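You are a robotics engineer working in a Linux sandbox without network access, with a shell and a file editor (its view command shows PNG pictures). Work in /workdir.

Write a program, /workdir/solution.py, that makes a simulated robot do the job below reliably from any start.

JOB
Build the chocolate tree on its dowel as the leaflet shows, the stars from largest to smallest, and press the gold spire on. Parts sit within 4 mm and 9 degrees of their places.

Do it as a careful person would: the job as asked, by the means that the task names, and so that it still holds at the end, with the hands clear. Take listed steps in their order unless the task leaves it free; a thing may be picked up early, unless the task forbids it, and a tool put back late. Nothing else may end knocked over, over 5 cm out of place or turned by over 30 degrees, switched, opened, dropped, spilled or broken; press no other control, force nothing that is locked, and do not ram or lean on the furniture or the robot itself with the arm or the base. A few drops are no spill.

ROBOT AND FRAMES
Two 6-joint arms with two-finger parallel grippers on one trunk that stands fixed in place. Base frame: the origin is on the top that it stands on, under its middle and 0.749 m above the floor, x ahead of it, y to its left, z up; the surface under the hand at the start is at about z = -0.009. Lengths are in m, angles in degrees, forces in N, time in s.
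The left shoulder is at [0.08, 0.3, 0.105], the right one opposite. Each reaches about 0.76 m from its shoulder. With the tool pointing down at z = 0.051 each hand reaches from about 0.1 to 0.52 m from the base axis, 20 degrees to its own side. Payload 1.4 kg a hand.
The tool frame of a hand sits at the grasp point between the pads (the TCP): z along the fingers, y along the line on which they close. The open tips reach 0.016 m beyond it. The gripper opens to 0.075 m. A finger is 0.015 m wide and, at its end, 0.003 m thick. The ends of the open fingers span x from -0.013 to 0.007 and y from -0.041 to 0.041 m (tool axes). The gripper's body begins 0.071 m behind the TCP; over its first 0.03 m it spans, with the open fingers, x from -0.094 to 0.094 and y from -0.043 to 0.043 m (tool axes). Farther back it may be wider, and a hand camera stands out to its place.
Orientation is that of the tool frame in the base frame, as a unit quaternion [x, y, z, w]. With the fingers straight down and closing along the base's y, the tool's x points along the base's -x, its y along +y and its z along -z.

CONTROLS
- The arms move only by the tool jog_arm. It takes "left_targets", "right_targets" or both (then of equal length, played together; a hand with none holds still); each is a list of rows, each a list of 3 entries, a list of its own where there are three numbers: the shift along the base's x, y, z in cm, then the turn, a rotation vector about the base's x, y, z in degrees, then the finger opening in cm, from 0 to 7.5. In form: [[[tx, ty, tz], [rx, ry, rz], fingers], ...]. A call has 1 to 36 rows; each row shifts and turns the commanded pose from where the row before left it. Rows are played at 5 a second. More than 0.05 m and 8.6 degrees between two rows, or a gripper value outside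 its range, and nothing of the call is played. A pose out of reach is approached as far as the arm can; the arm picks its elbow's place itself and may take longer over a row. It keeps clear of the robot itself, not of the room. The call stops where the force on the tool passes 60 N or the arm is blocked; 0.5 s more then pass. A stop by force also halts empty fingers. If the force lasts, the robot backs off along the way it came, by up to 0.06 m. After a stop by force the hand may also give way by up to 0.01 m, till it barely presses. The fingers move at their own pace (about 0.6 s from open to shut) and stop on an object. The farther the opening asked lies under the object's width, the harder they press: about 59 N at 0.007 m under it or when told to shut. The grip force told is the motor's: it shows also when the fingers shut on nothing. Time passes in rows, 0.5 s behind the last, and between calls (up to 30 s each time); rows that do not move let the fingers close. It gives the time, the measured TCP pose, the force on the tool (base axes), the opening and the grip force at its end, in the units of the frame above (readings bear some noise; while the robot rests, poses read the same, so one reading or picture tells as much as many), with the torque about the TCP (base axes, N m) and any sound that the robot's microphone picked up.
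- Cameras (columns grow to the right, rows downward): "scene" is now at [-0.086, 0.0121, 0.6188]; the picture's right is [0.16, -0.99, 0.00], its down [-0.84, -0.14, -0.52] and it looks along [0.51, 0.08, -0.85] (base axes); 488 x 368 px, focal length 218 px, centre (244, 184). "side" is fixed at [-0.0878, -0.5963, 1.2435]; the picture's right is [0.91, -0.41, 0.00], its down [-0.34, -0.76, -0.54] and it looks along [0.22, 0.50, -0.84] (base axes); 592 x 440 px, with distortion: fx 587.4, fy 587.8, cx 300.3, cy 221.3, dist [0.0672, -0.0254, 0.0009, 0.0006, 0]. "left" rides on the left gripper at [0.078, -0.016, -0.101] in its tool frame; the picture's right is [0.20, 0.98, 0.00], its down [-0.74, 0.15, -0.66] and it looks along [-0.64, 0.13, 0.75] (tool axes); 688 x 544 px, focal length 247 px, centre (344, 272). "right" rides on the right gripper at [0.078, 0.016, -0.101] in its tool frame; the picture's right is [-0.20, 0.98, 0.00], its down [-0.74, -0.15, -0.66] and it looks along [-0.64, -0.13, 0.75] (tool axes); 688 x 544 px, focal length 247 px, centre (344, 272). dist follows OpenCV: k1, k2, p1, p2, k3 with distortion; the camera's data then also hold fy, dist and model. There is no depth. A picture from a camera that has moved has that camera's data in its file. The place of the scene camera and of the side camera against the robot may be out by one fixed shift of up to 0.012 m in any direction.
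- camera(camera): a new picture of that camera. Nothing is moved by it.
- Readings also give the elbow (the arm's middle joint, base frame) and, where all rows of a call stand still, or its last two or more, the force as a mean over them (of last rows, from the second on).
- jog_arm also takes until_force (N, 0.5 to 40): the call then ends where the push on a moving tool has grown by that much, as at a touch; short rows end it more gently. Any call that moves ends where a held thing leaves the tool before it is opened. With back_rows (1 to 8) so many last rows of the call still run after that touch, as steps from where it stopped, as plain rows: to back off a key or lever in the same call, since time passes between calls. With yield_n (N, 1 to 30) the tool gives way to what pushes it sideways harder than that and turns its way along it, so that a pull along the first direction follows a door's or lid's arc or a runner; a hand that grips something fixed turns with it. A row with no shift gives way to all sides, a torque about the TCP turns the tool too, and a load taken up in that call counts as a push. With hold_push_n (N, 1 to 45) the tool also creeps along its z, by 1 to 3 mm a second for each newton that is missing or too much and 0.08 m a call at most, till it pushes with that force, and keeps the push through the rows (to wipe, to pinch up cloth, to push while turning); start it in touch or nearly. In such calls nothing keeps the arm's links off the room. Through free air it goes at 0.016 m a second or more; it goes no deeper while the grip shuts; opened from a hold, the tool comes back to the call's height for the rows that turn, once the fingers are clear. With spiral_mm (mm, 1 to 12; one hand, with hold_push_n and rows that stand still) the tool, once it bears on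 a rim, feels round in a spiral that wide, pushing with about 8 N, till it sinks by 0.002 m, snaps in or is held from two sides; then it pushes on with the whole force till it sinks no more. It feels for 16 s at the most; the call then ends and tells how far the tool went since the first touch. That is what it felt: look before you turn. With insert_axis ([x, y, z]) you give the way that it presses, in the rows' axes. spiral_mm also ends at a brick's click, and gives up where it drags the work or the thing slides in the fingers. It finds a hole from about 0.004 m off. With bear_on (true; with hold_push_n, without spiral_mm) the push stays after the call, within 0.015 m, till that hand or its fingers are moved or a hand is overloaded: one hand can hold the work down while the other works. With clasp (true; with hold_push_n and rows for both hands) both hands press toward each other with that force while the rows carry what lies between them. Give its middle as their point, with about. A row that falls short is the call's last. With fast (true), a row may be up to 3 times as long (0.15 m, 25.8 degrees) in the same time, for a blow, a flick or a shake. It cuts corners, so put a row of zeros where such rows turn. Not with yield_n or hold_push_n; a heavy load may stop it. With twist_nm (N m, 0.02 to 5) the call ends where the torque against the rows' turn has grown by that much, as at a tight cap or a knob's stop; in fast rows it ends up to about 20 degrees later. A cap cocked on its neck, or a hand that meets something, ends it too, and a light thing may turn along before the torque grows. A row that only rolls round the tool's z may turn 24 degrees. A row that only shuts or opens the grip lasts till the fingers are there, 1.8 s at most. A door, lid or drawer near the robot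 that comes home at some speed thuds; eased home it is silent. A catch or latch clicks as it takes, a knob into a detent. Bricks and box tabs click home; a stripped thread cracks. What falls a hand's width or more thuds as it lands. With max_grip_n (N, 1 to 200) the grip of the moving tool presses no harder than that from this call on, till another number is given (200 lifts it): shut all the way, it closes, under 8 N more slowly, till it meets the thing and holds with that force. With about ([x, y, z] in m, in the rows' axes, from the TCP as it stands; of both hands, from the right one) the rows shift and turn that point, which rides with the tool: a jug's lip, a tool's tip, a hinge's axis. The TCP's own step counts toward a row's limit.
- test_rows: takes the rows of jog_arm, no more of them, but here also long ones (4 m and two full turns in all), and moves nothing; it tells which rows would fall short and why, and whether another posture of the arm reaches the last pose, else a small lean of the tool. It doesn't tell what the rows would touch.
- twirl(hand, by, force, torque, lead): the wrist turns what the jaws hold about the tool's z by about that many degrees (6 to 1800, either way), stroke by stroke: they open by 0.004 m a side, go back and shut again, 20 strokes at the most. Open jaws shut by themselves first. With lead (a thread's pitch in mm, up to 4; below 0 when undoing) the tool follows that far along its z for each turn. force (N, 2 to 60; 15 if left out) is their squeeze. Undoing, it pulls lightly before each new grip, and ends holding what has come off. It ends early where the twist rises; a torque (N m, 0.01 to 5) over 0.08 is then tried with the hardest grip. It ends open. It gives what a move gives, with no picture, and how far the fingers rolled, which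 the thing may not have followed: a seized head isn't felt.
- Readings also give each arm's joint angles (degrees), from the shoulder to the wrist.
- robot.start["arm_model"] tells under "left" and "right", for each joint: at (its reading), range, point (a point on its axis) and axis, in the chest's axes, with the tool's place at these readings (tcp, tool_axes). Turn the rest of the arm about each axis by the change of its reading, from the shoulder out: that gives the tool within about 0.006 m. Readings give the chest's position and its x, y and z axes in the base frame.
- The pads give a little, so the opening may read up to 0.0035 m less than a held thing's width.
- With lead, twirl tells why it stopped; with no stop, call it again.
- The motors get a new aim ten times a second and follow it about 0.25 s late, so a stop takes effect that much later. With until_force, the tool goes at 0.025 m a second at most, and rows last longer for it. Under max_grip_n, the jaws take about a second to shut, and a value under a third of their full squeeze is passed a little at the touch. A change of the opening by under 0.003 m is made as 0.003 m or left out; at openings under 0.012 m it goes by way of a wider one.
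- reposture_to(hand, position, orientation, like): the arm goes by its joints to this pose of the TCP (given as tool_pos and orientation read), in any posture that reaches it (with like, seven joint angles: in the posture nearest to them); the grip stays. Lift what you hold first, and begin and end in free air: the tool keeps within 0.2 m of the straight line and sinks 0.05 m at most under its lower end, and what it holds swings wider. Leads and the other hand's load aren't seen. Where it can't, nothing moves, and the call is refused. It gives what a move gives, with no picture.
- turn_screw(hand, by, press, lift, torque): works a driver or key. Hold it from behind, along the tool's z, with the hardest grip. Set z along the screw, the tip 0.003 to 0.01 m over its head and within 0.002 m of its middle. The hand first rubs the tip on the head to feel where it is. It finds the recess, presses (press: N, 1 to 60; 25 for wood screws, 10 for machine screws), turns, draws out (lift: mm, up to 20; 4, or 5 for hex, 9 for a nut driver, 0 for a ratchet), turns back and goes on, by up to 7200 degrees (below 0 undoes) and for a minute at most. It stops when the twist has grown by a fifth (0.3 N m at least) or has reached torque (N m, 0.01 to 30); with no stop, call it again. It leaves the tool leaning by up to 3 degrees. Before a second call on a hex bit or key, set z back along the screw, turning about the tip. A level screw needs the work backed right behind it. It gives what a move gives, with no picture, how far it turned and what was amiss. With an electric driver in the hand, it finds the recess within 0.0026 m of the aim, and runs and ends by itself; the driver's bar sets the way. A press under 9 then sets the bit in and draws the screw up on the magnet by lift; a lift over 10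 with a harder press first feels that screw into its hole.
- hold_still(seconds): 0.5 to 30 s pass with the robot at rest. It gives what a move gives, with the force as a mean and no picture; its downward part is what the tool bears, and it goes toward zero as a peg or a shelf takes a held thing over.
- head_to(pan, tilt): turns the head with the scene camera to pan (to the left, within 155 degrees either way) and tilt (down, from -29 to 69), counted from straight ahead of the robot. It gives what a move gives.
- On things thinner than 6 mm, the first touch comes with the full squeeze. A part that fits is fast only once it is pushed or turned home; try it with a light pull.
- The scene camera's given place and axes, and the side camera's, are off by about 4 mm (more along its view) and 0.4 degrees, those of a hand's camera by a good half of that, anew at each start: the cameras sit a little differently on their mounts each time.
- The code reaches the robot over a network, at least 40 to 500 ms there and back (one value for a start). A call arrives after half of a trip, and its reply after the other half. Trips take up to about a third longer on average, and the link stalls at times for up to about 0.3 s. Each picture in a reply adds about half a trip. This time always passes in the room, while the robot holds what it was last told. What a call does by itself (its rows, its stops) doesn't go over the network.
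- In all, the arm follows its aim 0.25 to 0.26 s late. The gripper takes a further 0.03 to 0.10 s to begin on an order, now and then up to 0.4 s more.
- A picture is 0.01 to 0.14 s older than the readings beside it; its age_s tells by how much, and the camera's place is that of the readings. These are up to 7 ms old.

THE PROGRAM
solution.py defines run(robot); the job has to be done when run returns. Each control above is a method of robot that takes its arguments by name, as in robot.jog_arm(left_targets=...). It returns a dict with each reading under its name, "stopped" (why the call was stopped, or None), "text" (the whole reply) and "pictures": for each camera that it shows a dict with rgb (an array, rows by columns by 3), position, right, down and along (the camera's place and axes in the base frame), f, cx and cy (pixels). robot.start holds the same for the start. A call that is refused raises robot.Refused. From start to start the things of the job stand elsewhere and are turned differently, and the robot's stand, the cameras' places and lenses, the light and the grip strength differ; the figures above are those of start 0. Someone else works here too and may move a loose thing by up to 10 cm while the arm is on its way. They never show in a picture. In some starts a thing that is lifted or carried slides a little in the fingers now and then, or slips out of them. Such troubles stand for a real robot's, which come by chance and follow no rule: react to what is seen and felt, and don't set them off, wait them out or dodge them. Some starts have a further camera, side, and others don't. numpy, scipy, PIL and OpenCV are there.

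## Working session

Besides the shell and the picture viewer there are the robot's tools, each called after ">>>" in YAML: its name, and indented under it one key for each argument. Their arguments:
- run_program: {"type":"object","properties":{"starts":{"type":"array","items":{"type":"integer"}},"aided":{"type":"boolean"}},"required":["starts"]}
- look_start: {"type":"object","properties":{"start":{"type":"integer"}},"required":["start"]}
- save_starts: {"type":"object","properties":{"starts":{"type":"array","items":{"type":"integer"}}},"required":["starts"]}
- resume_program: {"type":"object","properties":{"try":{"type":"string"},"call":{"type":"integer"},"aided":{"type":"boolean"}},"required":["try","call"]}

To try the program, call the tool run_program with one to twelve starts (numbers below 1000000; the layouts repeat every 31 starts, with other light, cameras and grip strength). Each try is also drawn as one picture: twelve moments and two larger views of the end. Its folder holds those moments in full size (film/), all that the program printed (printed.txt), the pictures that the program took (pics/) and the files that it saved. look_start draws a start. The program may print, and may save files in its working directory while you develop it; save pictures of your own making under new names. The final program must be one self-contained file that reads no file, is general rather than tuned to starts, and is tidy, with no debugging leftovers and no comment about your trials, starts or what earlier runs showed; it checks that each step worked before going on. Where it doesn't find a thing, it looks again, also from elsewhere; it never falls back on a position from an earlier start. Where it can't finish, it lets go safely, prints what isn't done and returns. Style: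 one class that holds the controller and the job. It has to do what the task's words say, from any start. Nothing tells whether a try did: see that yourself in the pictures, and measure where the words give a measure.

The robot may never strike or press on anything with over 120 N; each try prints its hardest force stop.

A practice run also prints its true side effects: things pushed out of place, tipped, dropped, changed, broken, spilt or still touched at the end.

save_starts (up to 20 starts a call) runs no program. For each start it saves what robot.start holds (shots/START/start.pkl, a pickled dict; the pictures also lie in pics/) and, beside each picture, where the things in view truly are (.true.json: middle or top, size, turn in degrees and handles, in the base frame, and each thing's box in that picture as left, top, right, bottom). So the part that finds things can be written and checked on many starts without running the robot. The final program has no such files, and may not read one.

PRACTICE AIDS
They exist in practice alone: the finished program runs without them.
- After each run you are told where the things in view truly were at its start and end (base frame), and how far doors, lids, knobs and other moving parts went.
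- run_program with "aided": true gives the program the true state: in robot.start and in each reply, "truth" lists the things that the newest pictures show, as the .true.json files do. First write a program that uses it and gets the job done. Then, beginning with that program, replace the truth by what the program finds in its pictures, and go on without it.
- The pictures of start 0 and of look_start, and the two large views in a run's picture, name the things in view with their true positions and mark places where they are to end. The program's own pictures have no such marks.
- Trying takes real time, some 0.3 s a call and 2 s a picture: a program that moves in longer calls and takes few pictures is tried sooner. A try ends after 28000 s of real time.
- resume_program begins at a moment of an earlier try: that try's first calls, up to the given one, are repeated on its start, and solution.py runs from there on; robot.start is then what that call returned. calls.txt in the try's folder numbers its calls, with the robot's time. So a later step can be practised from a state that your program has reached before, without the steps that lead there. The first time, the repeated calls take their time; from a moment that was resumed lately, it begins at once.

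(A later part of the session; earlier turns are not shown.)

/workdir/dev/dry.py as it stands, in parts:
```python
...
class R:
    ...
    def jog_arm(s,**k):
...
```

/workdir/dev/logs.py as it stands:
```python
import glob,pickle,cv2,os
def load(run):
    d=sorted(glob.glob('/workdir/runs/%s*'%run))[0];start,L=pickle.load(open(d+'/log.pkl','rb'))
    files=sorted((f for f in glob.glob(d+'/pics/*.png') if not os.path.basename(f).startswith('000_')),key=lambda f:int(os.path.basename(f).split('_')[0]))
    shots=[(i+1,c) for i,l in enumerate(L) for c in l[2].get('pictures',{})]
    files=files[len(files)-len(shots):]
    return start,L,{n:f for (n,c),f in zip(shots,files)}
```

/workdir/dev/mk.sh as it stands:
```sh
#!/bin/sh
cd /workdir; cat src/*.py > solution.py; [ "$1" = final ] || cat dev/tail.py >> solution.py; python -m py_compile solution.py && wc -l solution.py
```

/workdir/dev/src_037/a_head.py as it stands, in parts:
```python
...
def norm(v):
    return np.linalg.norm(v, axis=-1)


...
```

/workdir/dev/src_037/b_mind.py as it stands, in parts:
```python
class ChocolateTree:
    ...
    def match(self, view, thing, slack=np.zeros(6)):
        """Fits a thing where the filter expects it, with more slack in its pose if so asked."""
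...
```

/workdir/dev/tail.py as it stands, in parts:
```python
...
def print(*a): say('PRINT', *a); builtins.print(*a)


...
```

View /workdir/v/r50.png

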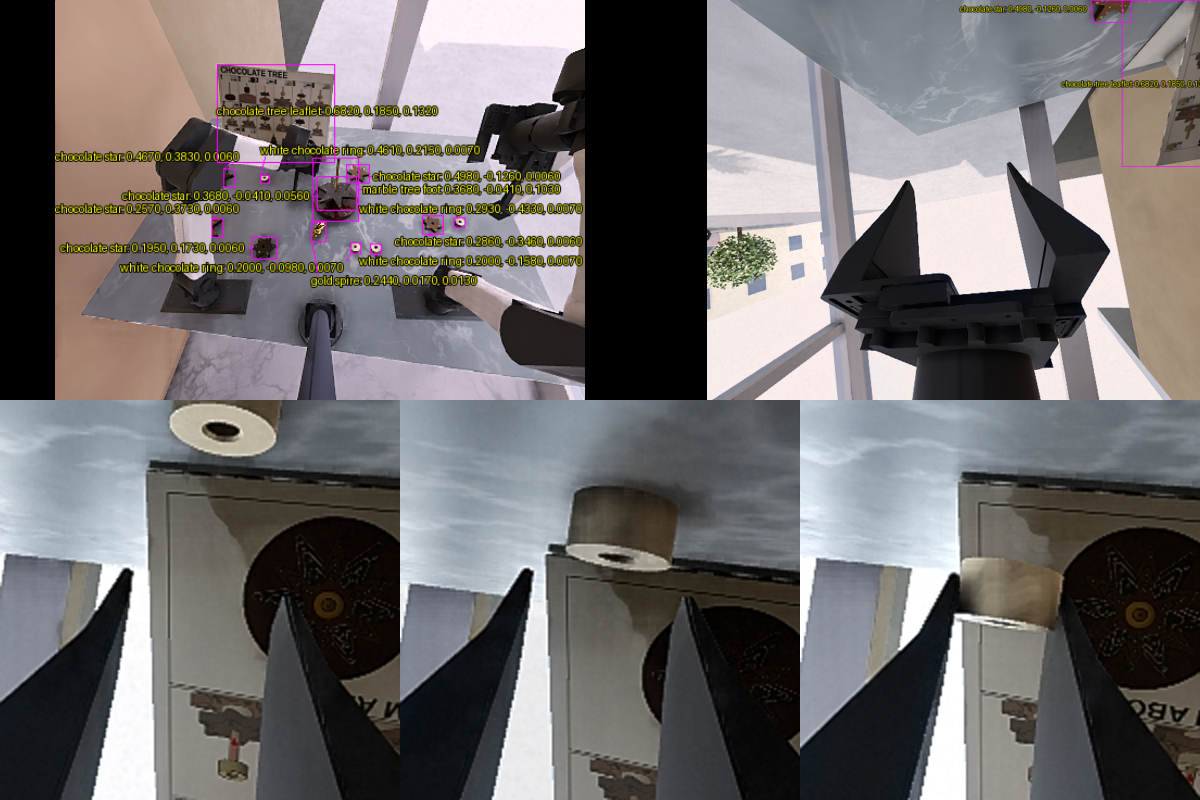

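```bash
cd /workdir && python - <<'E'
import sys
sys.path.insert(0,'dev')
from logs import load
s,L,P=load('037_start50')
print([(i+1,round(L[i][2]['left_finger_gap']*1e3,1),L[i][2]['left_gripper_force']) for i in range(208,252) if L[i][0]=='jog_arm'])
E
cat > solution.py <<'E'
def run(robot):
    Z=[0,0,0]
    h=min(('left','right'),key=lambda h:robot.start[h+'_tool_pos'][2])
    def go(o,**k):
        r=robot.jog_arm(**{h+'_targets':[[Z,Z,o]]*2},**k); return '%.1f/%.1f'%(r[h+'_finger_gap']*1e3,r[h+'_gripper_force'])
    for f in (8,8):
        o=[]
        for k in range(7):
            o.append(go(0,max_grip_n=f)+' '+go(0)); go(3.8+0.07*k)
        print(f,' | '.join(o))
E
```

```text
[(209, 40.0, 0.0), (210, 40.0, 0.1), (211, 26.0, 8.6), (212, 26.0, 8.6), (216, 26.0, 9.2), (219, 26.0, 8.5), (222, 26.0, 8.7), (223, 26.0, 8.6), (224, 26.0, 8.5), (225, 26.0, 8.0), (226, 26.0, 8.5), (227, 26.0, 8.6), (228, 26.0, 9.1), (231, 26.0, 8.7), (232, 26.0, 7.9), (233, 26.0, 9.0), (234, 26.0, 9.0), (237, 26.0, 8.6), (238, 26.0, 8.7), (239, 26.0, 9.1), (240, 26.0, 8.4), (241, 26.0, 8.5), (242, 26.0, 9.0), (243, 26.0, 8.5), (244, 39.8, 0.1), (245, 39.8, 0.0), (246, 39.8, 0.1), (249, 39.8, 0.0), (251, 39.8, 0.0), (252, 73.9, 0.1)]
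```

>>> resume_program:
  try: "037_start50"
  call: 210

```text
start 50: the program ran to its end; ended at 308 s after 42 calls; force stops 0; side effects: tr ring0 broken; picture: runs/042_start50/film.png
truly, at the start (base frame, m): marble tree foot middle [0.368, -0.041, 0.103], turned -96.0 degrees; chocolate trunk middle [0.29, 0.157, 0.013], turned 138.0 degrees; chocolate star middle [0.487, -0.3, 0.006], turned 138.0 degrees; white chocolate ring middle [0.509, 0.042, 0.007], turned -80.0 degrees; chocolate star middle [0.257, 0.373, 0.006], turned -58.0 degrees; white chocolate ring middle [0.2, -0.158, 0.007], turned 13.0 degrees; chocolate star middle [0.467, 0.383, 0.006], turned -81.0 degrees; white chocolate ring middle [0.293, -0.433, 0.007], turned -151.0 degrees; chocolate star middle [0.498, -0.126, 0.006], turned -100.0 degrees; white chocolate ring middle [0.2, -0.098, 0.007], turned 157.0 degrees; chocolate star middle [0.195, 0.173, 0.006], turned -25.0 degrees; white chocolate ring middle [0.461, 0.215, 0.007], turned 76.0 degrees; chocolate star middle [0.286, -0.346, 0.006], turned -55.0 degrees; gold spire middle [0.244, 0.017, 0.013], turned -28.0 degrees; chocolate tree leaflet middle [0.682, 0.185, 0.132], turned -99.0 degrees
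truly, at the end (base frame, m): marble tree foot middle [0.368, -0.041, 0.103], turned -96.0 degrees; chocolate star middle [0.368, -0.041, 0.056], turned -170.0 degrees; white chocolate ring middle [0.509, 0.041, 0.007], turned -79.0 degrees; chocolate star middle [0.257, 0.373, 0.006], turned -58.0 degrees; white chocolate ring middle [0.2, -0.158, 0.007], turned 13.0 degrees; chocolate star middle [0.467, 0.383, 0.006], turned -81.0 degrees; white chocolate ring middle [0.293, -0.433, 0.007], turned -151.0 degrees; chocolate star middle [0.498, -0.126, 0.006], turned -100.0 degrees; white chocolate ring middle [0.2, -0.098, 0.007], turned 157.0 degrees; chocolate star middle [0.195, 0.173, 0.006], turned -25.0 degrees; white chocolate ring middle [0.461, 0.215, 0.007], turned 76.0 degrees; chocolate star middle [0.286, -0.346, 0.006], turned -55.0 degrees; gold spire middle [0.244, 0.017, 0.013], turned -28.0 degrees; chocolate tree leaflet middle [0.682, 0.185, 0.132], turned -99.0 degrees
8 26.0/8.2 26.0/8.7 | 26.2/6.5 26.2/6.0 | 25.7/8.8 25.7/8.6 | 26.0/6.1 26.0/6.2 | 26.0/5.2 26.0/4.5 | 25.3/8.9 25.3/9.6 | 25.3/9.6 25.3/9.7
8 24.2/5.8 24.2/5.3 | 23.8/9.6 23.8/9.6 | 23.8/11.4 23.8/11.0 | 23.8/10.1 23.8/10.4 | 23.5/11.4 23.5/11.9 | 23.8/7.2 23.8/6.9 | 24.0/6.0 24.0/6.0
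```

```bash
cd /workdir && grep -h "grasp\|tight" runs/037_start152/dev.txt | tr '\n' ';'; cat > solution.py <<'E'
def run(robot):
    Z=[0,0,0]
    h=min(('left','right'),key=lambda h:robot.start[h+'_tool_pos'][2])
    def go(o,**k):
        r=robot.jog_arm(**{h+'_targets':[[Z,Z,o]]*2},**k); return '%.1f/%.1f'%(r[h+'_finger_gap']*1e3,r[h+'_gripper_force'])
    go(4.0,max_grip_n=200)
    for c in (3.1,2.8,2.75,2.7,2.65,2.6):
        o=[]
        for k in range(5):
            o.append(go(c)+' '+go(c)); go(c+0.4+0.17*k)
        print(c,' | '.join(o))
    print('staged',go(2.6),go(0,max_grip_n=6),go(0,max_grip_n=7),go(0,max_grip_n=8),go(0,max_grip_n=9),go(0,max_grip_n=10),go(0,max_grip_n=11),go(0,max_grip_n=12),go(4))
E
```

```text
  grasp 118 True 36.9 11.0;  grasp 156 True 36.9 9.9;  grasp 217 True 67.9 8.4;  tight 223 67.0 10.3 12.452562095000005;  grasp 293 True 27.0 7.4;  grasp 354 True 60.5 6.6;  tight 357 58.9 8.2 10.165000000000001;  grasp 413 True 27.0 10.6;  grasp 464 True 52.4 7.2;  tight 465 52.4 7.2 10.165000000000001;  grasp 531 True 26.7 8.0;  grasp 590 True 45.3 8.6;  tight 591 45.3 7.9 10.165000000000001;  grasp 646 True 26.7 6.8;  grasp 701 True 38.4 8.0;  tight 702 38.4 8.2 10.165000000000001;  grasp 756 True 27.3 5.9;  grasp 824 True 32.2 5.2;  tight 826 30.4 9.3 9.5;  grasp 916 True 23.2 8.9;  grasp 952 True 23.6 8.5;
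```

>>> resume_program:
  try: "037_start50"
  call: 210

```text
start 50: the program ran to its end; ended at 367 s after 100 calls; force stops 0; side effects: tr ring0 broken; picture: runs/043_start50/film.png
truly, at the start (base frame, m): marble tree foot middle [0.368, -0.041, 0.103], turned -96.0 degrees; chocolate trunk middle [0.29, 0.157, 0.013], turned 138.0 degrees; chocolate star middle [0.487, -0.3, 0.006], turned 138.0 degrees; white chocolate ring middle [0.509, 0.042, 0.007], turned -80.0 degrees; chocolate star middle [0.257, 0.373, 0.006], turned -58.0 degrees; white chocolate ring middle [0.2, -0.158, 0.007], turned 13.0 degrees; chocolate star middle [0.467, 0.383, 0.006], turned -81.0 degrees; white chocolate ring middle [0.293, -0.433, 0.007], turned -151.0 degrees; chocolate star middle [0.498, -0.126, 0.006], turned -100.0 degrees; white chocolate ring middle [0.2, -0.098, 0.007], turned 157.0 degrees; chocolate star middle [0.195, 0.173, 0.006], turned -25.0 degrees; white chocolate ring middle [0.461, 0.215, 0.007], turned 76.0 degrees; chocolate star middle [0.286, -0.346, 0.006], turned -55.0 degrees; gold spire middle [0.244, 0.017, 0.013], turned -28.0 degrees; chocolate tree leaflet middle [0.682, 0.185, 0.132], turned -99.0 degrees
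truly, at the end (base frame, m): marble tree foot middle [0.368, -0.041, 0.103], turned -96.0 degrees; chocolate star middle [0.368, -0.041, 0.056], turned -170.0 degrees; white chocolate ring middle [0.509, 0.041, 0.007], turned -79.0 degrees; chocolate star middle [0.257, 0.373, 0.006], turned -58.0 degrees; white chocolate ring middle [0.2, -0.158, 0.007], turned 13.0 degrees; chocolate star middle [0.467, 0.383, 0.006], turned -81.0 degrees; white chocolate ring middle [0.293, -0.433, 0.007], turned -151.0 degrees; chocolate star middle [0.498, -0.126, 0.006], turned -100.0 degrees; white chocolate ring middle [0.2, -0.098, 0.007], turned 157.0 degrees; chocolate star middle [0.195, 0.173, 0.006], turned -25.0 degrees; white chocolate ring middle [0.461, 0.215, 0.007], turned 76.0 degrees; chocolate star middle [0.286, -0.346, 0.006], turned -55.0 degrees; gold spire middle [0.244, 0.017, 0.013], turned -28.0 degrees; chocolate tree leaflet middle [0.682, 0.185, 0.132], turned -99.0 degrees
3.1 31.0/0.0 31.0/0.0 | 31.0/0.0 31.0/0.1 | 31.0/0.1 31.0/0.1 | 31.0/0.1 31.0/0.0 | 31.0/0.0 31.0/0.0
2.8 27.9/0.0 27.9/0.2 | 27.9/0.0 27.9/0.0 | 27.9/0.0 27.9/0.0 | 27.9/0.0 27.9/0.1 | 27.9/0.1 27.9/0.1
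2.75 27.9/0.0 27.9/0.0 | 27.9/0.0 27.9/0.1 | 27.9/0.1 27.9/0.1 | 27.9/0.0 27.9/0.1 | 27.9/0.1 27.9/0.0
2.7 27.3/1.4 27.3/1.6 | 27.5/1.1 27.5/1.7 | 26.0/8.8 26.0/8.0 | 27.1/0.4 27.1/0.3 | 27.1/0.5 27.1/0.4
2.65 26.6/2.7 26.6/2.9 | 26.8/1.0 26.8/1.5 | 25.5/9.2 25.5/9.3 | 26.6/0.3 26.6/0.7 | 26.6/0.3 26.6/0.1
2.6 26.2/2.9 26.2/2.9 | 25.7/0.3 25.7/0.1 | 25.7/0.0 25.7/0.0 | 25.7/0.0 25.7/0.1 | 25.7/0.1 25.7/0.0
staged 25.7/0.0 21.6/4.7 21.6/5.7 21.6/5.5 21.6/4.6 21.1/9.7 21.1/9.5 21.1/9.1 40.3/0.1
```

```bash
cd /workdir && cat > solution.py <<'E'
def run(robot):
    Z=[0,0,0]
    h=min(('left','right'),key=lambda h:robot.start[h+'_tool_pos'][2])
    S={}
    def go(o,**k):
        t=S.get('t',0)
        r=robot.jog_arm(**{h+'_targets':[[Z,Z,o]]*2},**k); S['g']=r[h+'_finger_gap']*100; S['t']=r['clock']; return '%.1f/%.1f'%(r[h+'_finger_gap']*1e3,r[h+'_gripper_force'])
    o=[go(0,max_grip_n=1)]
    for k in range(40):
        d=2.2-0.045*k
        go(S['g']+d); o.append('%.1f: '%(d*10)+go(0))
    print(' | '.join(o))
    go(4)
E
```

```text
(no output)
```

>>> resume_program:
  try: "037_start50"
  call: 210

```text
start 50: the program ran to its end; ended at 381 s after 82 calls; force stops 0; side effects: tr ring0 broken; picture: runs/044_start50/film.png
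truly, at the start (base frame, m): marble tree foot middle [0.368, -0.041, 0.103], turned -96.0 degrees; chocolate trunk middle [0.29, 0.157, 0.013], turned 138.0 degrees; chocolate star middle [0.487, -0.3, 0.006], turned 138.0 degrees; white chocolate ring middle [0.509, 0.042, 0.007], turned -80.0 degrees; chocolate star middle [0.257, 0.373, 0.006], turned -58.0 degrees; white chocolate ring middle [0.2, -0.158, 0.007], turned 13.0 degrees; chocolate star middle [0.467, 0.383, 0.006], turned -81.0 degrees; white chocolate ring middle [0.293, -0.433, 0.007], turned -151.0 degrees; chocolate star middle [0.498, -0.126, 0.006], turned -100.0 degrees; white chocolate ring middle [0.2, -0.098, 0.007], turned 157.0 degrees; chocolate star middle [0.195, 0.173, 0.006], turned -25.0 degrees; white chocolate ring middle [0.461, 0.215, 0.007], turned 76.0 degrees; chocolate star middle [0.286, -0.346, 0.006], turned -55.0 degrees; gold spire middle [0.244, 0.017, 0.013], turned -28.0 degrees; chocolate tree leaflet middle [0.682, 0.185, 0.132], turned -99.0 degrees
truly, at the end (base frame, m): marble tree foot middle [0.368, -0.041, 0.103], turned -96.0 degrees; chocolate star middle [0.368, -0.041, 0.056], turned -170.0 degrees; white chocolate ring middle [0.509, 0.041, 0.007], turned -78.0 degrees; chocolate star middle [0.257, 0.373, 0.006], turned -58.0 degrees; white chocolate ring middle [0.2, -0.158, 0.007], turned 13.0 degrees; chocolate star middle [0.467, 0.383, 0.006], turned -81.0 degrees; white chocolate ring middle [0.293, -0.433, 0.007], turned -151.0 degrees; chocolate star middle [0.498, -0.126, 0.006], turned -100.0 degrees; white chocolate ring middle [0.2, -0.098, 0.007], turned 157.0 degrees; chocolate star middle [0.195, 0.173, 0.006], turned -25.0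 degrees; white chocolate ring middle [0.461, 0.215, 0.007], turned 76.0 degrees; chocolate star middle [0.286, -0.346, 0.006], turned -55.0 degrees; gold spire middle [0.244, 0.017, 0.013], turned -28.0 degrees; chocolate tree leaflet middle [0.682, 0.185, 0.132], turned -99.0 degrees
27.3/1.2 | 22.0: 25.3/3.7 | 21.6: 25.7/1.1 | 21.1: 26.0/1.4 | 20.7: 24.4/2.6 | 20.2: 24.2/4.5 | 19.8: 24.2/5.5 | 19.3: 23.5/4.2 | 18.9: 22.9/4.6 | 18.4: 22.2/4.9 | 18.0: 22.7/1.2 | 17.5: 22.9/0.5 | 17.1: 22.4/3.3 | 16.6: 22.2/4.8 | 16.2: 21.8/4.8 | 15.7: 21.3/5.0 | 15.3: 21.8/1.9 | 14.8: 22.0/1.2 | 14.4: 21.1/5.4 | 13.9: 21.1/5.1 | 13.5: 21.6/2.0 | 13.0: 20.9/5.7 | 12.6: 20.5/5.1 | 12.1: 20.9/1.3 | 11.7: 20.7/4.0 | 11.2: 20.5/4.7 | 10.8: 20.5/4.8 | 10.3: 20.2/5.1 | 9.9: 20.7/2.1 | 9.4: 20.9/1.0 | 9.0: 20.5/3.3 | 8.5: 20.2/5.0 | 8.1: 20.2/4.8 | 7.6: 19.8/6.1 | 7.2: 20.2/2.2 | 6.7: 19.8/5.3 | 6.3: 19.6/6.1 | 5.8: 20.0/2.5 | 5.4: 19.8/4.0 | 4.9: 19.6/5.9 | 4.5: 19.4/5.8
```

>>> resume_program:
  try: "037_start134"
  call: 1031

```text
start 134: the program ran to its end; ended at 1349 s after 82 calls; force stops 0; side effects: tr spire broken; picture: runs/045_start134/film.png
truly, at the start (base frame, m): marble tree foot middle [0.331, -0.218, 0.094], turned -97.0 degrees; chocolate trunk middle [0.42, 0.149, 0.004], turned -50.0 degrees; chocolate star middle [0.229, -0.629, -0.003], turned 15.0 degrees; white chocolate ring middle [0.144, -0.009, -0.002], turned 158.0 degrees; chocolate star middle [0.136, -0.125, -0.003], turned 146.0 degrees; white chocolate ring middle [0.35, -0.348, -0.002], turned 3.0 degrees; chocolate star middle [0.279, 0.145, -0.003], turned -87.0 degrees; white chocolate ring middle [0.274, -0.442, -0.002], turned -172.0 degrees; chocolate star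 middle [0.366, -0.431, -0.003], turned -18.0 degrees; white chocolate ring middle [0.484, -0.263, -0.002], turned -126.0 degrees; chocolate star middle [0.378, -0.061, -0.003], turned -152.0 degrees; white chocolate ring middle [0.531, 0.077, -0.002], turned 1.0 degrees; chocolate star middle [0.116, -0.436, -0.003], turned -90.0 degrees; gold spire middle [0.564, -0.342, 0.005], turned 105.0 degrees; chocolate tree leaflet middle [0.678, 0.019, 0.124], turned -96.0 degrees
truly, at the end (base frame, m): marble tree foot middle [0.333, -0.217, 0.094], turned -97.0 degrees; chocolate trunk middle [0.332, -0.217, 0.028], turned -88.0 degrees; chocolate star middle [0.332, -0.217, 0.047], turned 130.0 degrees; chocolate star middle [0.332, -0.217, 0.073], turned 41.0 degrees; chocolate star middle [0.332, -0.216, 0.099], turned -109.0 degrees; chocolate star middle [0.332, -0.217, 0.125], turned 41.0 degrees; chocolate star middle [0.332, -0.217, 0.151], turned -110.0 degrees; chocolate star middle [0.333, -0.217, 0.177], turned 101.0 degrees; gold spire middle [0.567, -0.351, 0.0], turned -166.0 degrees; chocolate tree leaflet middle [0.678, 0.019, 0.124], turned -96.0 degrees
23.1/1.3 | 22.0: 21.8/3.5 | 21.6: 22.4/2.7 | 21.1: 21.8/3.3 | 20.7: 21.8/4.1 | 20.2: 21.5/4.2 | 19.8: 21.5/4.2 | 19.3: 21.1/3.9 | 18.9: 18.2/1.4 | 18.4: 17.2/2.9 | 18.0: 17.8/2.6 | 17.5: 15.8/1.5 | 17.1: 15.2/3.4 | 16.6: 20.1/8.2 | 16.2: 19.1/2.8 | 15.7: 15.8/2.5 | 15.3: 15.8/4.3 | 14.8: 15.5/2.4 | 14.4: 14.5/3.3 | 13.9: 16.8/0.9 | 13.5: 15.2/2.3 | 13.0: 15.5/1.6 | 12.6: 15.8/0.8 | 12.1: 15.2/3.3 | 11.7: 15.2/4.6 | 11.2: 15.2/4.3 | 10.8: 14.5/3.9 | 10.3: 14.9/2.3 | 9.9: 14.2/4.2 | 9.4: 14.5/1.9 | 9.0: 14.2/3.5 | 8.5: 13.9/4.3 | 8.1: 13.5/4.0 | 7.6: 12.9/3.9 | 7.2: 13.2/1.5 | 6.7: 13.5/0.5 | 6.3: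 13.5/1.1 | 5.8: 12.9/1.0 | 5.4: 12.2/3.7 | 4.9: 11.9/4.5 | 4.5: 11.6/4.3
```

```bash
cd /workdir && cat > solution.py <<'E'
def run(robot):
    Z=[0,0,0]
    h=min(('left','right'),key=lambda h:robot.start[h+'_tool_pos'][2])
    def go(o,**k):
        r=robot.jog_arm(**{h+'_targets':[[Z,Z,o]]*2},**k); return '%.1f/%.1f'%(r[h+'_finger_gap']*1e3,r[h+'_gripper_force'])
    for o in (4,4.1,4.2,3.7,7.5,3.5,4.4):
        print(go(o),go(2.7,max_grip_n=200))
    for c in (2.62,2.62,2.6,2.6,2.6,2.6,2.63,2.65,2.6,2.6):
        print(c,go(4),go(c,max_grip_n=200),go(0,max_grip_n=8),go(0))
    print(go(4),go(2.7,max_grip_n=200),go(4))
E
```

```text
(no output)
```

>>> resume_program:
  try: "037_start50"
  call: 210

```text
start 50: the program ran to its end; ended at 325 s after 57 calls; force stops 0; side effects: tr ring0 broken; picture: runs/046_start50/film.png
truly, at the start (base frame, m): marble tree foot middle [0.368, -0.041, 0.103], turned -96.0 degrees; chocolate trunk middle [0.29, 0.157, 0.013], turned 138.0 degrees; chocolate star middle [0.487, -0.3, 0.006], turned 138.0 degrees; white chocolate ring middle [0.509, 0.042, 0.007], turned -80.0 degrees; chocolate star middle [0.257, 0.373, 0.006], turned -58.0 degrees; white chocolate ring middle [0.2, -0.158, 0.007], turned 13.0 degrees; chocolate star middle [0.467, 0.383, 0.006], turned -81.0 degrees; white chocolate ring middle [0.293, -0.433, 0.007], turned -151.0 degrees; chocolate star middle [0.498, -0.126, 0.006], turned -100.0 degrees; white chocolate ring middle [0.2, -0.098, 0.007], turned 157.0 degrees; chocolate star middle [0.195, 0.173, 0.006], turned -25.0 degrees; white chocolate ring middle [0.461, 0.215, 0.007], turned 76.0 degrees; chocolate star middle [0.286, -0.346, 0.006], turned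 -55.0 degrees; gold spire middle [0.244, 0.017, 0.013], turned -28.0 degrees; chocolate tree leaflet middle [0.682, 0.185, 0.132], turned -99.0 degrees
truly, at the end (base frame, m): marble tree foot middle [0.368, -0.041, 0.103], turned -96.0 degrees; chocolate star middle [0.368, -0.041, 0.056], turned -170.0 degrees; white chocolate ring middle [0.509, 0.041, 0.007], turned -79.0 degrees; chocolate star middle [0.257, 0.373, 0.006], turned -58.0 degrees; white chocolate ring middle [0.2, -0.158, 0.007], turned 13.0 degrees; chocolate star middle [0.467, 0.383, 0.006], turned -81.0 degrees; white chocolate ring middle [0.293, -0.433, 0.007], turned -151.0 degrees; chocolate star middle [0.498, -0.126, 0.006], turned -100.0 degrees; white chocolate ring middle [0.2, -0.098, 0.007], turned 157.0 degrees; chocolate star middle [0.195, 0.173, 0.006], turned -25.0 degrees; white chocolate ring middle [0.461, 0.215, 0.007], turned 76.0 degrees; chocolate star middle [0.286, -0.346, 0.006], turned -55.0 degrees; gold spire middle [0.244, 0.017, 0.013], turned -28.0 degrees; chocolate tree leaflet middle [0.682, 0.185, 0.132], turned -99.0 degrees
40.0/0.1 27.3/1.5
41.4/0.0 27.5/0.8
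42.5/0.0 26.0/8.2
37.0/0.0 27.1/0.0
75.0/0.1 27.1/0.5
35.2/0.1 27.1/0.0
44.0/0.0 27.1/0.0
2.62 40.0/0.0 26.6/2.7 25.3/5.2 25.3/4.7
2.62 40.5/0.0 26.4/0.0 24.9/5.0 24.9/4.8
2.6 39.8/0.0 26.0/0.0 23.5/4.8 23.5/5.2
2.6 39.6/0.0 25.5/0.1 23.3/9.6 23.3/9.4
2.6 40.3/0.1 26.4/0.1 23.3/6.9 23.3/7.1
2.6 40.5/0.1 26.4/0.0 23.5/6.1 23.5/5.7
2.63 39.6/0.1 26.4/0.1 23.5/5.6 23.5/5.6
2.65 39.6/0.0 26.4/0.2 23.5/5.5 23.5/5.5
2.6 39.6/0.1 26.4/0.1 23.5/5.7 23.5/5.7
2.6 39.6/0.0 26.4/0.0 23.1/11.5 23.1/11.5
40.0/0.0 27.1/0.1 40.0/0.1
```

```bash
cd /workdir && cat > solution.py <<'E'
def run(robot):
    Z=[0,0,0]
    h=min(('left','right'),key=lambda h:robot.start[h+'_tool_pos'][2])
    w=2.8 if h=='left' else 2.38
    def go(o,**k):
        r=robot.jog_arm(**{h+'_targets':[[Z,Z,o]]*2},**k); return '%.1f/%.1f'%(r[h+'_finger_gap']*1e3,r[h+'_gripper_force'])
    for o in (1.2,1.2,1.2,1.2,1.2,1.2,1.3,1.4,1.45,1.5,1.1,1.0,.9,4.7,1.2,1.2):
        print(go(w+o),go(w-.2,max_grip_n=200),go(w-.2))
    go(4)
E
```

```text
(no output)
```

>>> resume_program:
  try: "037_start50"
  call: 210

```text
start 50: the program ran to its end; ended at 304 s after 49 calls; force stops 0; side effects: tr ring0 broken; picture: runs/047_start50/film.png
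truly, at the start (base frame, m): marble tree foot middle [0.368, -0.041, 0.103], turned -96.0 degrees; chocolate trunk middle [0.29, 0.157, 0.013], turned 138.0 degrees; chocolate star middle [0.487, -0.3, 0.006], turned 138.0 degrees; white chocolate ring middle [0.509, 0.042, 0.007], turned -80.0 degrees; chocolate star middle [0.257, 0.373, 0.006], turned -58.0 degrees; white chocolate ring middle [0.2, -0.158, 0.007], turned 13.0 degrees; chocolate star middle [0.467, 0.383, 0.006], turned -81.0 degrees; white chocolate ring middle [0.293, -0.433, 0.007], turned -151.0 degrees; chocolate star middle [0.498, -0.126, 0.006], turned -100.0 degrees; white chocolate ring middle [0.2, -0.098, 0.007], turned 157.0 degrees; chocolate star middle [0.195, 0.173, 0.006], turned -25.0 degrees; white chocolate ring middle [0.461, 0.215, 0.007], turned 76.0 degrees; chocolate star middle [0.286, -0.346, 0.006], turned -55.0 degrees; gold spire middle [0.244, 0.017, 0.013], turned -28.0 degrees; chocolate tree leaflet middle [0.682, 0.185, 0.132], turned -99.0 degrees
truly, at the end (base frame, m): marble tree foot middle [0.368, -0.041, 0.103], turned -96.0 degrees; chocolate star middle [0.368, -0.041, 0.056], turned -170.0 degrees; white chocolate ring middle [0.509, 0.041, 0.007], turned -80.0 degrees; chocolate star middle [0.257, 0.373, 0.006], turned -58.0 degrees; white chocolate ring middle [0.2, -0.158, 0.007], turned 13.0 degrees; chocolate star middle [0.467, 0.383, 0.006], turned -81.0 degrees; white chocolate ring middle [0.293, -0.433, 0.007], turned -151.0 degrees; chocolate star middle [0.498, -0.126, 0.006], turned -100.0 degrees; white chocolate ring middle [0.2, -0.098, 0.007], turned 157.0 degrees; chocolate star middle [0.195, 0.173, 0.006], turned -25.0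 degrees; white chocolate ring middle [0.461, 0.215, 0.007], turned 76.0 degrees; chocolate star middle [0.286, -0.346, 0.006], turned -55.0 degrees; gold spire middle [0.244, 0.017, 0.013], turned -28.0 degrees; chocolate tree leaflet middle [0.682, 0.185, 0.132], turned -99.0 degrees
40.0/0.1 25.7/0.6 26.0/0.0
39.8/0.0 26.0/0.1 26.0/0.0
39.8/0.1 26.0/0.1 26.0/0.1
39.8/0.0 26.0/0.0 26.0/0.0
39.8/0.1 26.0/0.1 26.0/0.1
39.8/0.1 26.0/0.1 26.0/0.2
40.9/0.0 26.0/0.1 26.0/0.1
41.8/0.0 26.0/0.1 26.0/0.0
42.9/0.0 26.0/0.0 26.0/0.0
42.9/0.1 26.0/0.0 26.0/0.0
38.9/0.0 26.0/0.1 26.0/0.0
37.8/0.0 26.0/0.1 26.0/0.0
37.0/0.1 26.0/0.0 26.0/0.1
75.0/0.0 25.7/0.0 25.7/0.1
39.8/0.2 25.7/0.1 25.7/0.1
39.8/0.1 25.7/0.1 25.7/0.0
```

>>> resume_program:
  try: "037_start134"
  call: 1031

```text
start 134: the program ran to its end; ended at 1270 s after 49 calls; force stops 0; side effects: none; picture: runs/048_start134/film.png
truly, at the start (base frame, m): marble tree foot middle [0.331, -0.218, 0.094], turned -97.0 degrees; chocolate trunk middle [0.42, 0.149, 0.004], turned -50.0 degrees; chocolate star middle [0.229, -0.629, -0.003], turned 15.0 degrees; white chocolate ring middle [0.144, -0.009, -0.002], turned 158.0 degrees; chocolate star middle [0.136, -0.125, -0.003], turned 146.0 degrees; white chocolate ring middle [0.35, -0.348, -0.002], turned 3.0 degrees; chocolate star middle [0.279, 0.145, -0.003], turned -87.0 degrees; white chocolate ring middle [0.274, -0.442, -0.002], turned -172.0 degrees; chocolate star middle [0.366, -0.431, -0.003], turned -18.0 degrees; white chocolate ring middle [0.484, -0.263, -0.002], turned -126.0 degrees; chocolate star middle [0.378, -0.061, -0.003], turned -152.0 degrees; white chocolate ring middle [0.531, 0.077, -0.002], turned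 1.0 degrees; chocolate star middle [0.116, -0.436, -0.003], turned -90.0 degrees; gold spire middle [0.564, -0.342, 0.005], turned 105.0 degrees; chocolate tree leaflet middle [0.678, 0.019, 0.124], turned -96.0 degrees
truly, at the end (base frame, m): marble tree foot middle [0.333, -0.217, 0.094], turned -97.0 degrees; chocolate trunk middle [0.332, -0.217, 0.028], turned -88.0 degrees; chocolate star middle [0.332, -0.217, 0.047], turned 130.0 degrees; chocolate star middle [0.332, -0.217, 0.073], turned 41.0 degrees; chocolate star middle [0.332, -0.216, 0.099], turned -109.0 degrees; chocolate star middle [0.332, -0.217, 0.125], turned 41.0 degrees; chocolate star middle [0.332, -0.217, 0.151], turned -110.0 degrees; chocolate star middle [0.333, -0.217, 0.177], turned 101.0 degrees; gold spire middle [0.565, -0.342, 0.004], turned 27.0 degrees; chocolate tree leaflet middle [0.678, 0.019, 0.124], turned -96.0 degrees
36.0/0.1 22.4/3.3 22.4/3.3
35.6/0.0 22.1/2.9 22.1/3.7
36.3/0.0 20.8/4.3 20.8/4.0
35.6/0.1 21.8/0.1 21.8/0.3
35.6/0.0 21.8/0.1 21.8/0.1
36.0/0.0 21.8/0.1 21.8/0.1
37.0/0.0 21.8/0.1 21.8/0.1
38.0/0.1 21.8/0.1 21.8/0.0
38.0/0.0 21.8/0.3 21.8/0.1
38.9/0.0 21.8/0.0 21.8/0.0
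35.0/0.2 21.8/0.0 21.8/0.1
34.0/0.0 21.8/0.1 21.8/0.0
33.0/0.0 21.8/0.0 21.8/0.0
70.3/0.1 22.1/0.1 22.1/0.1
36.0/0.0 22.1/0.0 22.1/0.0
36.0/0.2 22.1/0.0 22.1/0.0
```

```bash
cd /workdir && cat > dev/sp2.py <<'E'
import sys,glob,re,pickle
import numpy as np
W=dict(spire=23.8,trunk=37.6,ring=28,star1=70,star2=62,star3=54,star4=47,star5=40,star6=33)
seen=set();R={k:[] for k in ('spire','trunk','ring')}
for d in sorted(glob.glob('/workdir/runs/0[1-9]*'),reverse=True):
    try: L=open(d+'/dev.txt').read().split('\n')
    except: continue
    G=[]
    for l in L:
        if l.startswith('PLAN'):
            w=l.split(); w=[x for x in w if not re.match(r't\d',x)]; k=2; cur=w[k]+(w[k+1] if w[k]=='star' else ''); arm='left' if 'left' in w else 'right'
        if l.startswith('  grasp'):
            w=l.split()
            try:
                if w[2]=='True' and float(w[4])<13: G.append((cur,arm,float(w[3])+.11*float(w[4])-W[cur],float(w[4])))
            except: pass
    s=d.split('start')[1]
    if s in seen or not any(g[0]=='spire' for g in G): continue
    seen.add(s)
    for k in R:
        o=[g[2]-np.median([h[2] for h in G if h[1]==g[1] and h[0]!=k] or [0]) for g in G if g[0]==k]
        if o: R[k].append((round(min(o) if k!='ring' else np.median(o),1),s))
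print(len(seen))
for k in R: print(k,' '.join('%.1f(%s)'%x for x in sorted(R[k])[:14]),'... median',np.median([x[0] for x in R[k]]))
E
python dev/sp2.py
```

```text
55
spire -5.3(134) -1.5(1) -1.2(6) -1.0(43) -0.8(12) -0.6(26) -0.5(145) -0.5(7) -0.4(28) -0.4(33) -0.3(3) -0.3(49) -0.2(133) -0.2(31) ... median 0.2
trunk -0.8(39) -0.8(45) -0.6(28) -0.5(14) -0.5(30) -0.3(0) -0.2(152) -0.1(13) -0.1(147) 0.1(153) 0.1(32) 0.1(43) 0.2(25) 0.3(46) ... median 0.5
ring -1.9(7) -1.8(15) -0.8(17) -0.8(50) -0.7(10) -0.7(134) -0.6(45) -0.5(19) -0.5(23) -0.4(38) -0.4(43) -0.4(46) -0.3(133) -0.3(14) ... median -0.1
```

```bash
cd /workdir && sh dev/mk.sh; for s in 153 184; do grep -B7 -A6 "out of reach" runs/037_start$s/dev.txt | cut -c1-170; echo; done; grep -B6 -A8 "no grip" runs/037_start147/dev.txt | cut -c1-170; grep -B6 -A8 "has slid" runs/037_start133/dev.txt | cut -c1-190
```

```text
2040 solution.py
  look 699 l thread fits 4 known 15 | star 5 q0.65 n132 [ 5.2 -3.   1.6] tilt0 yaw1 | foot q1.00 n63 [ 4.4 -2.1  2.3] tilt0 | off [-0.1  0.2  3.3] true [-1.  1.  4.]
  look 700 r thread fits 8 known 15 | star 5 q0.78 n123 [ 5.5 -2.5  1.7] tilt0 yaw1 | foot q0.95 n94 [ 4.5 -2.1  2.3] tilt0 | off [-0.   0.7  3.4] true [-1.  1.  4.]
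  look 707 r entered fits 8 known 15 | star 5 q0.76 n123 [ 5.6 -1.1  2.4] tilt1 yaw1 | foot q0.94 n87 [ 4.6 -2.   2.3] tilt0 | off [ 0.9 -0.2 -5.9] true [ 0. -1. -6.]
  look 708 l entered fits 3 known 15 | star 5 MISS [ 5.6 -1.2  2.3] tilt1 yaw1 | foot q1.00 n49 [ 4.6 -2.   2.3] tilt0 | off [ 1.  -0.2 -6. ] true [ 0. -1. -6.]
  look 715 r leave_on_dowel fits 7 known 15 | foot q0.82 n133 [ 4.2 -2.1  2.3] tilt0 | star 5 q0.82 n138 [ 3.9 -1.9  2. ] tilt0 yaw-0
PLAN 739 t1001 ring left h225 a40 cost 1.6  [  9.7 -18.4]
  look 742 l confirm fits 1 known 15 | ring q0.84 n99 [ 4.9 -3.6  2. ] tilt0
PRINT Trouble: the left arm was stopped: a pose was out of reach.
PLAN 786 t1059 ring left h225 a50 cost 2.8  [  9.7 -18.4]
  look 789 l confirm fits 1 known 15 | ring q0.89 n98 [ 4.9 -3.6  2. ] tilt0
  look 793 l confirm fits 1 known 15 | ring q0.91 n93 [ 4.9 -3.6  2. ] tilt0
  grasp 803 True 26.7 7.4
  look 810 l pick fits 1 known 15 | ring q0.85 n75 [ 4.7 -4.3  0.8] tilt1 | foot MISS [ 4.2 -2.1  2.3] tilt0
  look 813 l thread fits 4 known 15 | ring q0.96 n49 [ 5.6 -2.6  1.5] tilt3 | foot q0.91 n70 [ 4.3 -2.1  2.3] tilt0 | off [ 1.4 -2.6 24.2] true [ 0. -2. 25.]

  look 708 l thread fits 6 known 15 | star 5 q0.72 n122 [-0.6  0.2  3. ] tilt0 yaw0 | foot q1.00 n50 [-1.4  1.   2.2] tilt0 | off [-1.1 -0.8  4.9] true [-2.  0.  4.]
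  look 709 r thread fits 8 known 15 | star 5 q0.81 n116 [-0.5  0.5  2.8] tilt0 yaw-0 | foot q0.91 n92 [-1.4  1.   2.2] tilt0 | off [-1.1 -0.5  4.6] true [-2.  0.  4.]
  look 716 r entered fits 8 known 15 | star 5 q0.75 n116 [-0.5  0.9  1.9] tilt0 yaw-1 | foot q0.88 n87 [-1.2  1.1  2.2] tilt0 | off [ 0.7 -0.1 -9.3] true [ 0.  0. -9.]
  look 717 l entered fits 6 known 15 | star 5 q0.84 n124 [-0.9  0.6  2.1] tilt0 yaw-1 | foot q1.00 n34 [-1.3  1.   2.2] tilt0 | off [ 0.4 -0.4 -9. ] true [ 0.  0. -9.]
  look 723 r leave_on_dowel fits 7 known 15 | foot q0.80 n134 [-1.4  1.   2.2] tilt0 | star 5 q0.79 n139 [-0.5  1.8  1.7] tilt0 yaw-0
PLAN 780 t872 ring left h225 a40 cost 2.7  [  9.  -17.9]
  look 784 l confirm fits 1 known 15 | ring q0.78 n113 [-2.1  1.3  2. ] tilt0
PRINT Trouble: the left arm was stopped: a pose was out of reach.
PLAN 859 t948 ring left h225 a50 cost 4.1  [  9.  -17.9]
  look 863 l confirm fits 1 known 15 | ring q0.84 n117 [-2.1  1.4  2. ] tilt0
  look 866 l confirm fits 1 known 15 | ring q0.91 n105 [-2.1  1.4  2. ] tilt0
  grasp 877 True 26.7 7.3
  look 884 l pick fits 1 known 15 | ring q0.77 n74 [-2.3  1.4  2. ] tilt0 | foot MISS [-1.4  0.9  2.2] tilt0
  look 887 l thread fits 4 known 15 | ring q0.92 n74 [-0.9 -0.   1.2] tilt0 | foot q0.84 n68 [-1.5  0.9  2.2] tilt0 | off [-1.9 -1.6 27.1] true [-2. -1. 28.]

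  look 43 r survey fits 3 known 14
  look 46 r survey fits 11 known 15
  look 49 r survey fits 7 known 15
PLAN 64 t102 trunk left h330 a50 cost 3.7  [ 7.4 13.2]
  look 67 l confirm fits 7 known 15 | trunk q0.83 n150 [ 0.8 -6.1  3.7] tilt0
  look 70 l confirm fits 7 known 15 | trunk q0.82 n145 [ 0.8 -6.1  4.1] tilt0
PRINT Trouble: the left arm got no grip on the trunk.
PLAN 92 t130 trunk right h135 a45 cost 4.0  [ 7.5 13.1]
  look 95 r confirm fits 2 known 15 | trunk q0.84 n148 [ 0.9 -6.4  3.8] tilt0
  look 97 r confirm fits 2 known 15 | trunk q0.93 n142 [ 0.8 -6.5  3.8] tilt0
  grasp 105 True 36.9 10.0
  look 110 r pick fits 2 known 15 | trunk q0.92 n100 [ 0.1 -5.4  2.8] tilt0 | foot MISS [ 1.5 -4.   3.4] tilt0
  look 113 r thread fits 8 known 15 | trunk q0.83 n101 [ 1.5 -4.8  4. ] tilt2 | foot q0.91 n194 [ 1.4 -4.1  3.3] tilt0 | off [-1.3 -1.4 22.7] true [-2. -1. 22.]
  look 122 l thread fits 4 known 15 | trunk q0.94 n46 [ 2.2 -4.7  3.7] tilt1 | foot q0.97 n223 [ 1.4 -4.1  3.3] tilt0 | off [0.8 0.3 4.4] true [0. 1. 4.]
  look 123 r thread fits 8 known 15 | trunk q0.89 n100 [ 2.4 -4.2  2.6] tilt1 | foot q0.93 n244 [ 1.4 -4.2  3.3] tilt0 | off [0.4 0.5 3.3] true [0. 1. 4.]
  look 834 l confirm fits 1 known 15 | star 6 q0.91 n181 [ 2.4 -0.6  1.7] tilt0 yaw-1
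  look 837 l confirm fits 1 known 15 | star 6 q0.89 n160 [ 2.4 -0.6  1.7] tilt0 yaw-1
  grasp 846 True 32.5 4.9
  tight 860 31.9 23.1 25
  look 865 l pick fits 1 known 15 | star 6 q0.78 n87 [ 2.6 -1.5  1.6] tilt0 yaw-2 | foot MISS [ 6.4 -2.4  1.1] tilt0
  look 868 l thread fits 9 known 15 | star 6 q0.85 n77 [ 7.8 -3.9  1.7] tilt20 yaw-2 | foot q0.98 n72 [ 6.3 -2.3  1.1] tilt0 | off [ 0.9  1.2 13.9] true [ 0.  1. 13.]
PRINT Trouble: the star 6 has slid in the fingers.
  look 871 l put_down fits 2 known 15 | star 6 q0.91 n77 [ 5.6 -4.6  1.3] tilt20 yaw-1 | foot MISS [ 6.3 -2.3  1.1] tilt0
  look 878 l confirm fits 2 known 15 | star 6 q0.92 n144 [ 3.  -3.2  2.1] tilt0 yaw-1
PLAN 885 t1193 star 6 right h381 a35 cost 0.0  [ 38.3 -13.4]
  look 888 r confirm fits 6 known 15 | star 6 q0.88 n172 [ 3.3 -3.3  2. ] tilt0 yaw-1
  look 891 r confirm fits 5 known 15 | star 6 q0.89 n151 [ 3.3 -3.2  1.9] tilt0 yaw-1
  grasp 900 True 32.3 8.2
  tight 914 31.8 23.9 25
  look 919 r pick fits 6 known 15 | star 6 q0.95 n87 [ 4.3 -2.8  1.3] tilt0 yaw-1 | foot q0.80 n70 [ 5.9 -1.7  1. ] tilt0
```

```bash
cd /workdir && python - <<'E'
import sys,numpy as np,glob,os
sys.path.insert(0,'dev')
from logs import load
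s,L,P=load('037_start147')
for i in range(66,84):
    n,k,r=L[i]
    if n=='jog_arm': print(i+1,r['left_tool_pos'],r['left_contact_force'],r['left_finger_gap'],r['stopped'],[l for l in r['text'].split('\n') if 'short' in l or 'reach' in l or 'clear' in l])
for run in ('037_start153','037_start184'):
    s,L,P=load(run)
    for i,(n,k,r) in enumerate(L):
        if n=='jog_arm' and 'out of reach' in r['text']: print(run,i+1,r['left_contact_force'],[l[:300] for l in r['text'].split('\n') if 'reach' in l])
# largest forces outside pressing
for d in sorted(glob.glob('runs/037*')):
    s,L,P=load(os.path.basename(d))
    T=open(d+'/dev.txt').read().split('\n');pr=[int(l.split()[1]) for l in T if l.startswith('  press')]
    f=[(round(max(np.linalg.norm(r['left_contact_force']),np.linalg.norm(r['right_contact_force']))),i+1) for i,(n,k,r) in enumerate(L) if n=='jog_arm' and 'refused' not in r and i+1<min(pr+[9999])]
    print(d[9:],sorted(f)[::-1][:4],'press',len(pr),[l.split('[')[1] for l in T if l.startswith('  press')][-2:-1])
E
```

```text
68 [0.0389, 0.1195, 0.0524] [-1.9, -0.5, 0.8] 0.05 None []
69 [0.0397, 0.1196, 0.0524] [-1.4, 0.0, 0.1] 0.05 None []
71 [0.0477, 0.112, 0.0375] [-4.6, -3.2, 20.8] 0.0496 None []
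72 [0.0473, 0.1121, 0.0363] [-9.6, -4.1, 32.5] 0.0493 None []
73 [0.0474, 0.1121, 0.0363] [-10.1, -4.5, 32.4] 0.0493 None []
74 [0.0394, 0.1206, 0.0649] [1.0, 0.1, -0.7] 0.05 None []
76 [0.2512, 0.3653, 0.3033] [0.0, -1.6, -2.9] 0.05 None []
77 [0.2512, 0.3653, 0.3033] [1.0, -2.2, -3.9] 0.05 None []
80 [0.2512, 0.3653, 0.3033] [0.4, -2.7, -2.2] 0.05 None []
83 [0.2512, 0.3653, 0.3033] [-0.4, -1.0, -2.2] 0.05 None []
037_start153 743 [0.4, -0.5, 2.2] ["left hand out of reach, approached as far as the arm can: row 4 (row 4: the arm would meet the robot's body; short by 0.003 m and 0.0 degrees)"]
037_start184 785 [-0.4, -1.2, 2.0] ["left hand out of reach, approached as far as the arm can: row 4 (row 4: the arm would meet the robot's body; short by 0.005 m and 0.0 degrees)"]
start128 [(11, 387), (11, 374), (10, 696), (10, 695)] press 11 ['1.9, 0.4, 27.9] ']
start133 [(10, 24), (9, 655), (8, 999), (8, 921)] press 9 ['-1.3, -1.4, 20.6] ']
start134 [(28, 1319), (13, 883), (12, 894), (12, 887)] press 0 []
start145 [(8, 24), (7, 933), (7, 870), (7, 869)] press 7 ['0.4, 0.9, 17.7] ']
start147 [(34, 73), (34, 72), (22, 71), (11, 161)] press 8 ['-2.2, 0.2, 19.4] ']
start152 [(11, 442), (10, 910), (10, 425), (10, 112)] press 8 ['1.0, -0.6, 17.9] ']
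start153 [(10, 526), (8, 958), (8, 951), (8, 944)] press 14 ['0.3, -0.4, 34.3] ']
start184 [(8, 998), (8, 997), (8, 713), (8, 619)] press 3 ['0.7, 0.4, 8.0] ']
start41 [(11, 899), (10, 892), (9, 517), (9, 287)] press 13 ['2.3, 3.3, 32.9] ']
start47 [(11, 349), (10, 453), (10, 133), (9, 171)] press 5 ['-0.8, -1.6, 11.2] ']
start49 [(11, 107), (10, 205), (9, 349), (9, 47)] press 3 ['-0.7, 0.3, 9.1] ']
start50 [(9, 478), (9, 477), (9, 430), (8, 856)] press 13 ['3.8, -5.4, 29.9] ']
```

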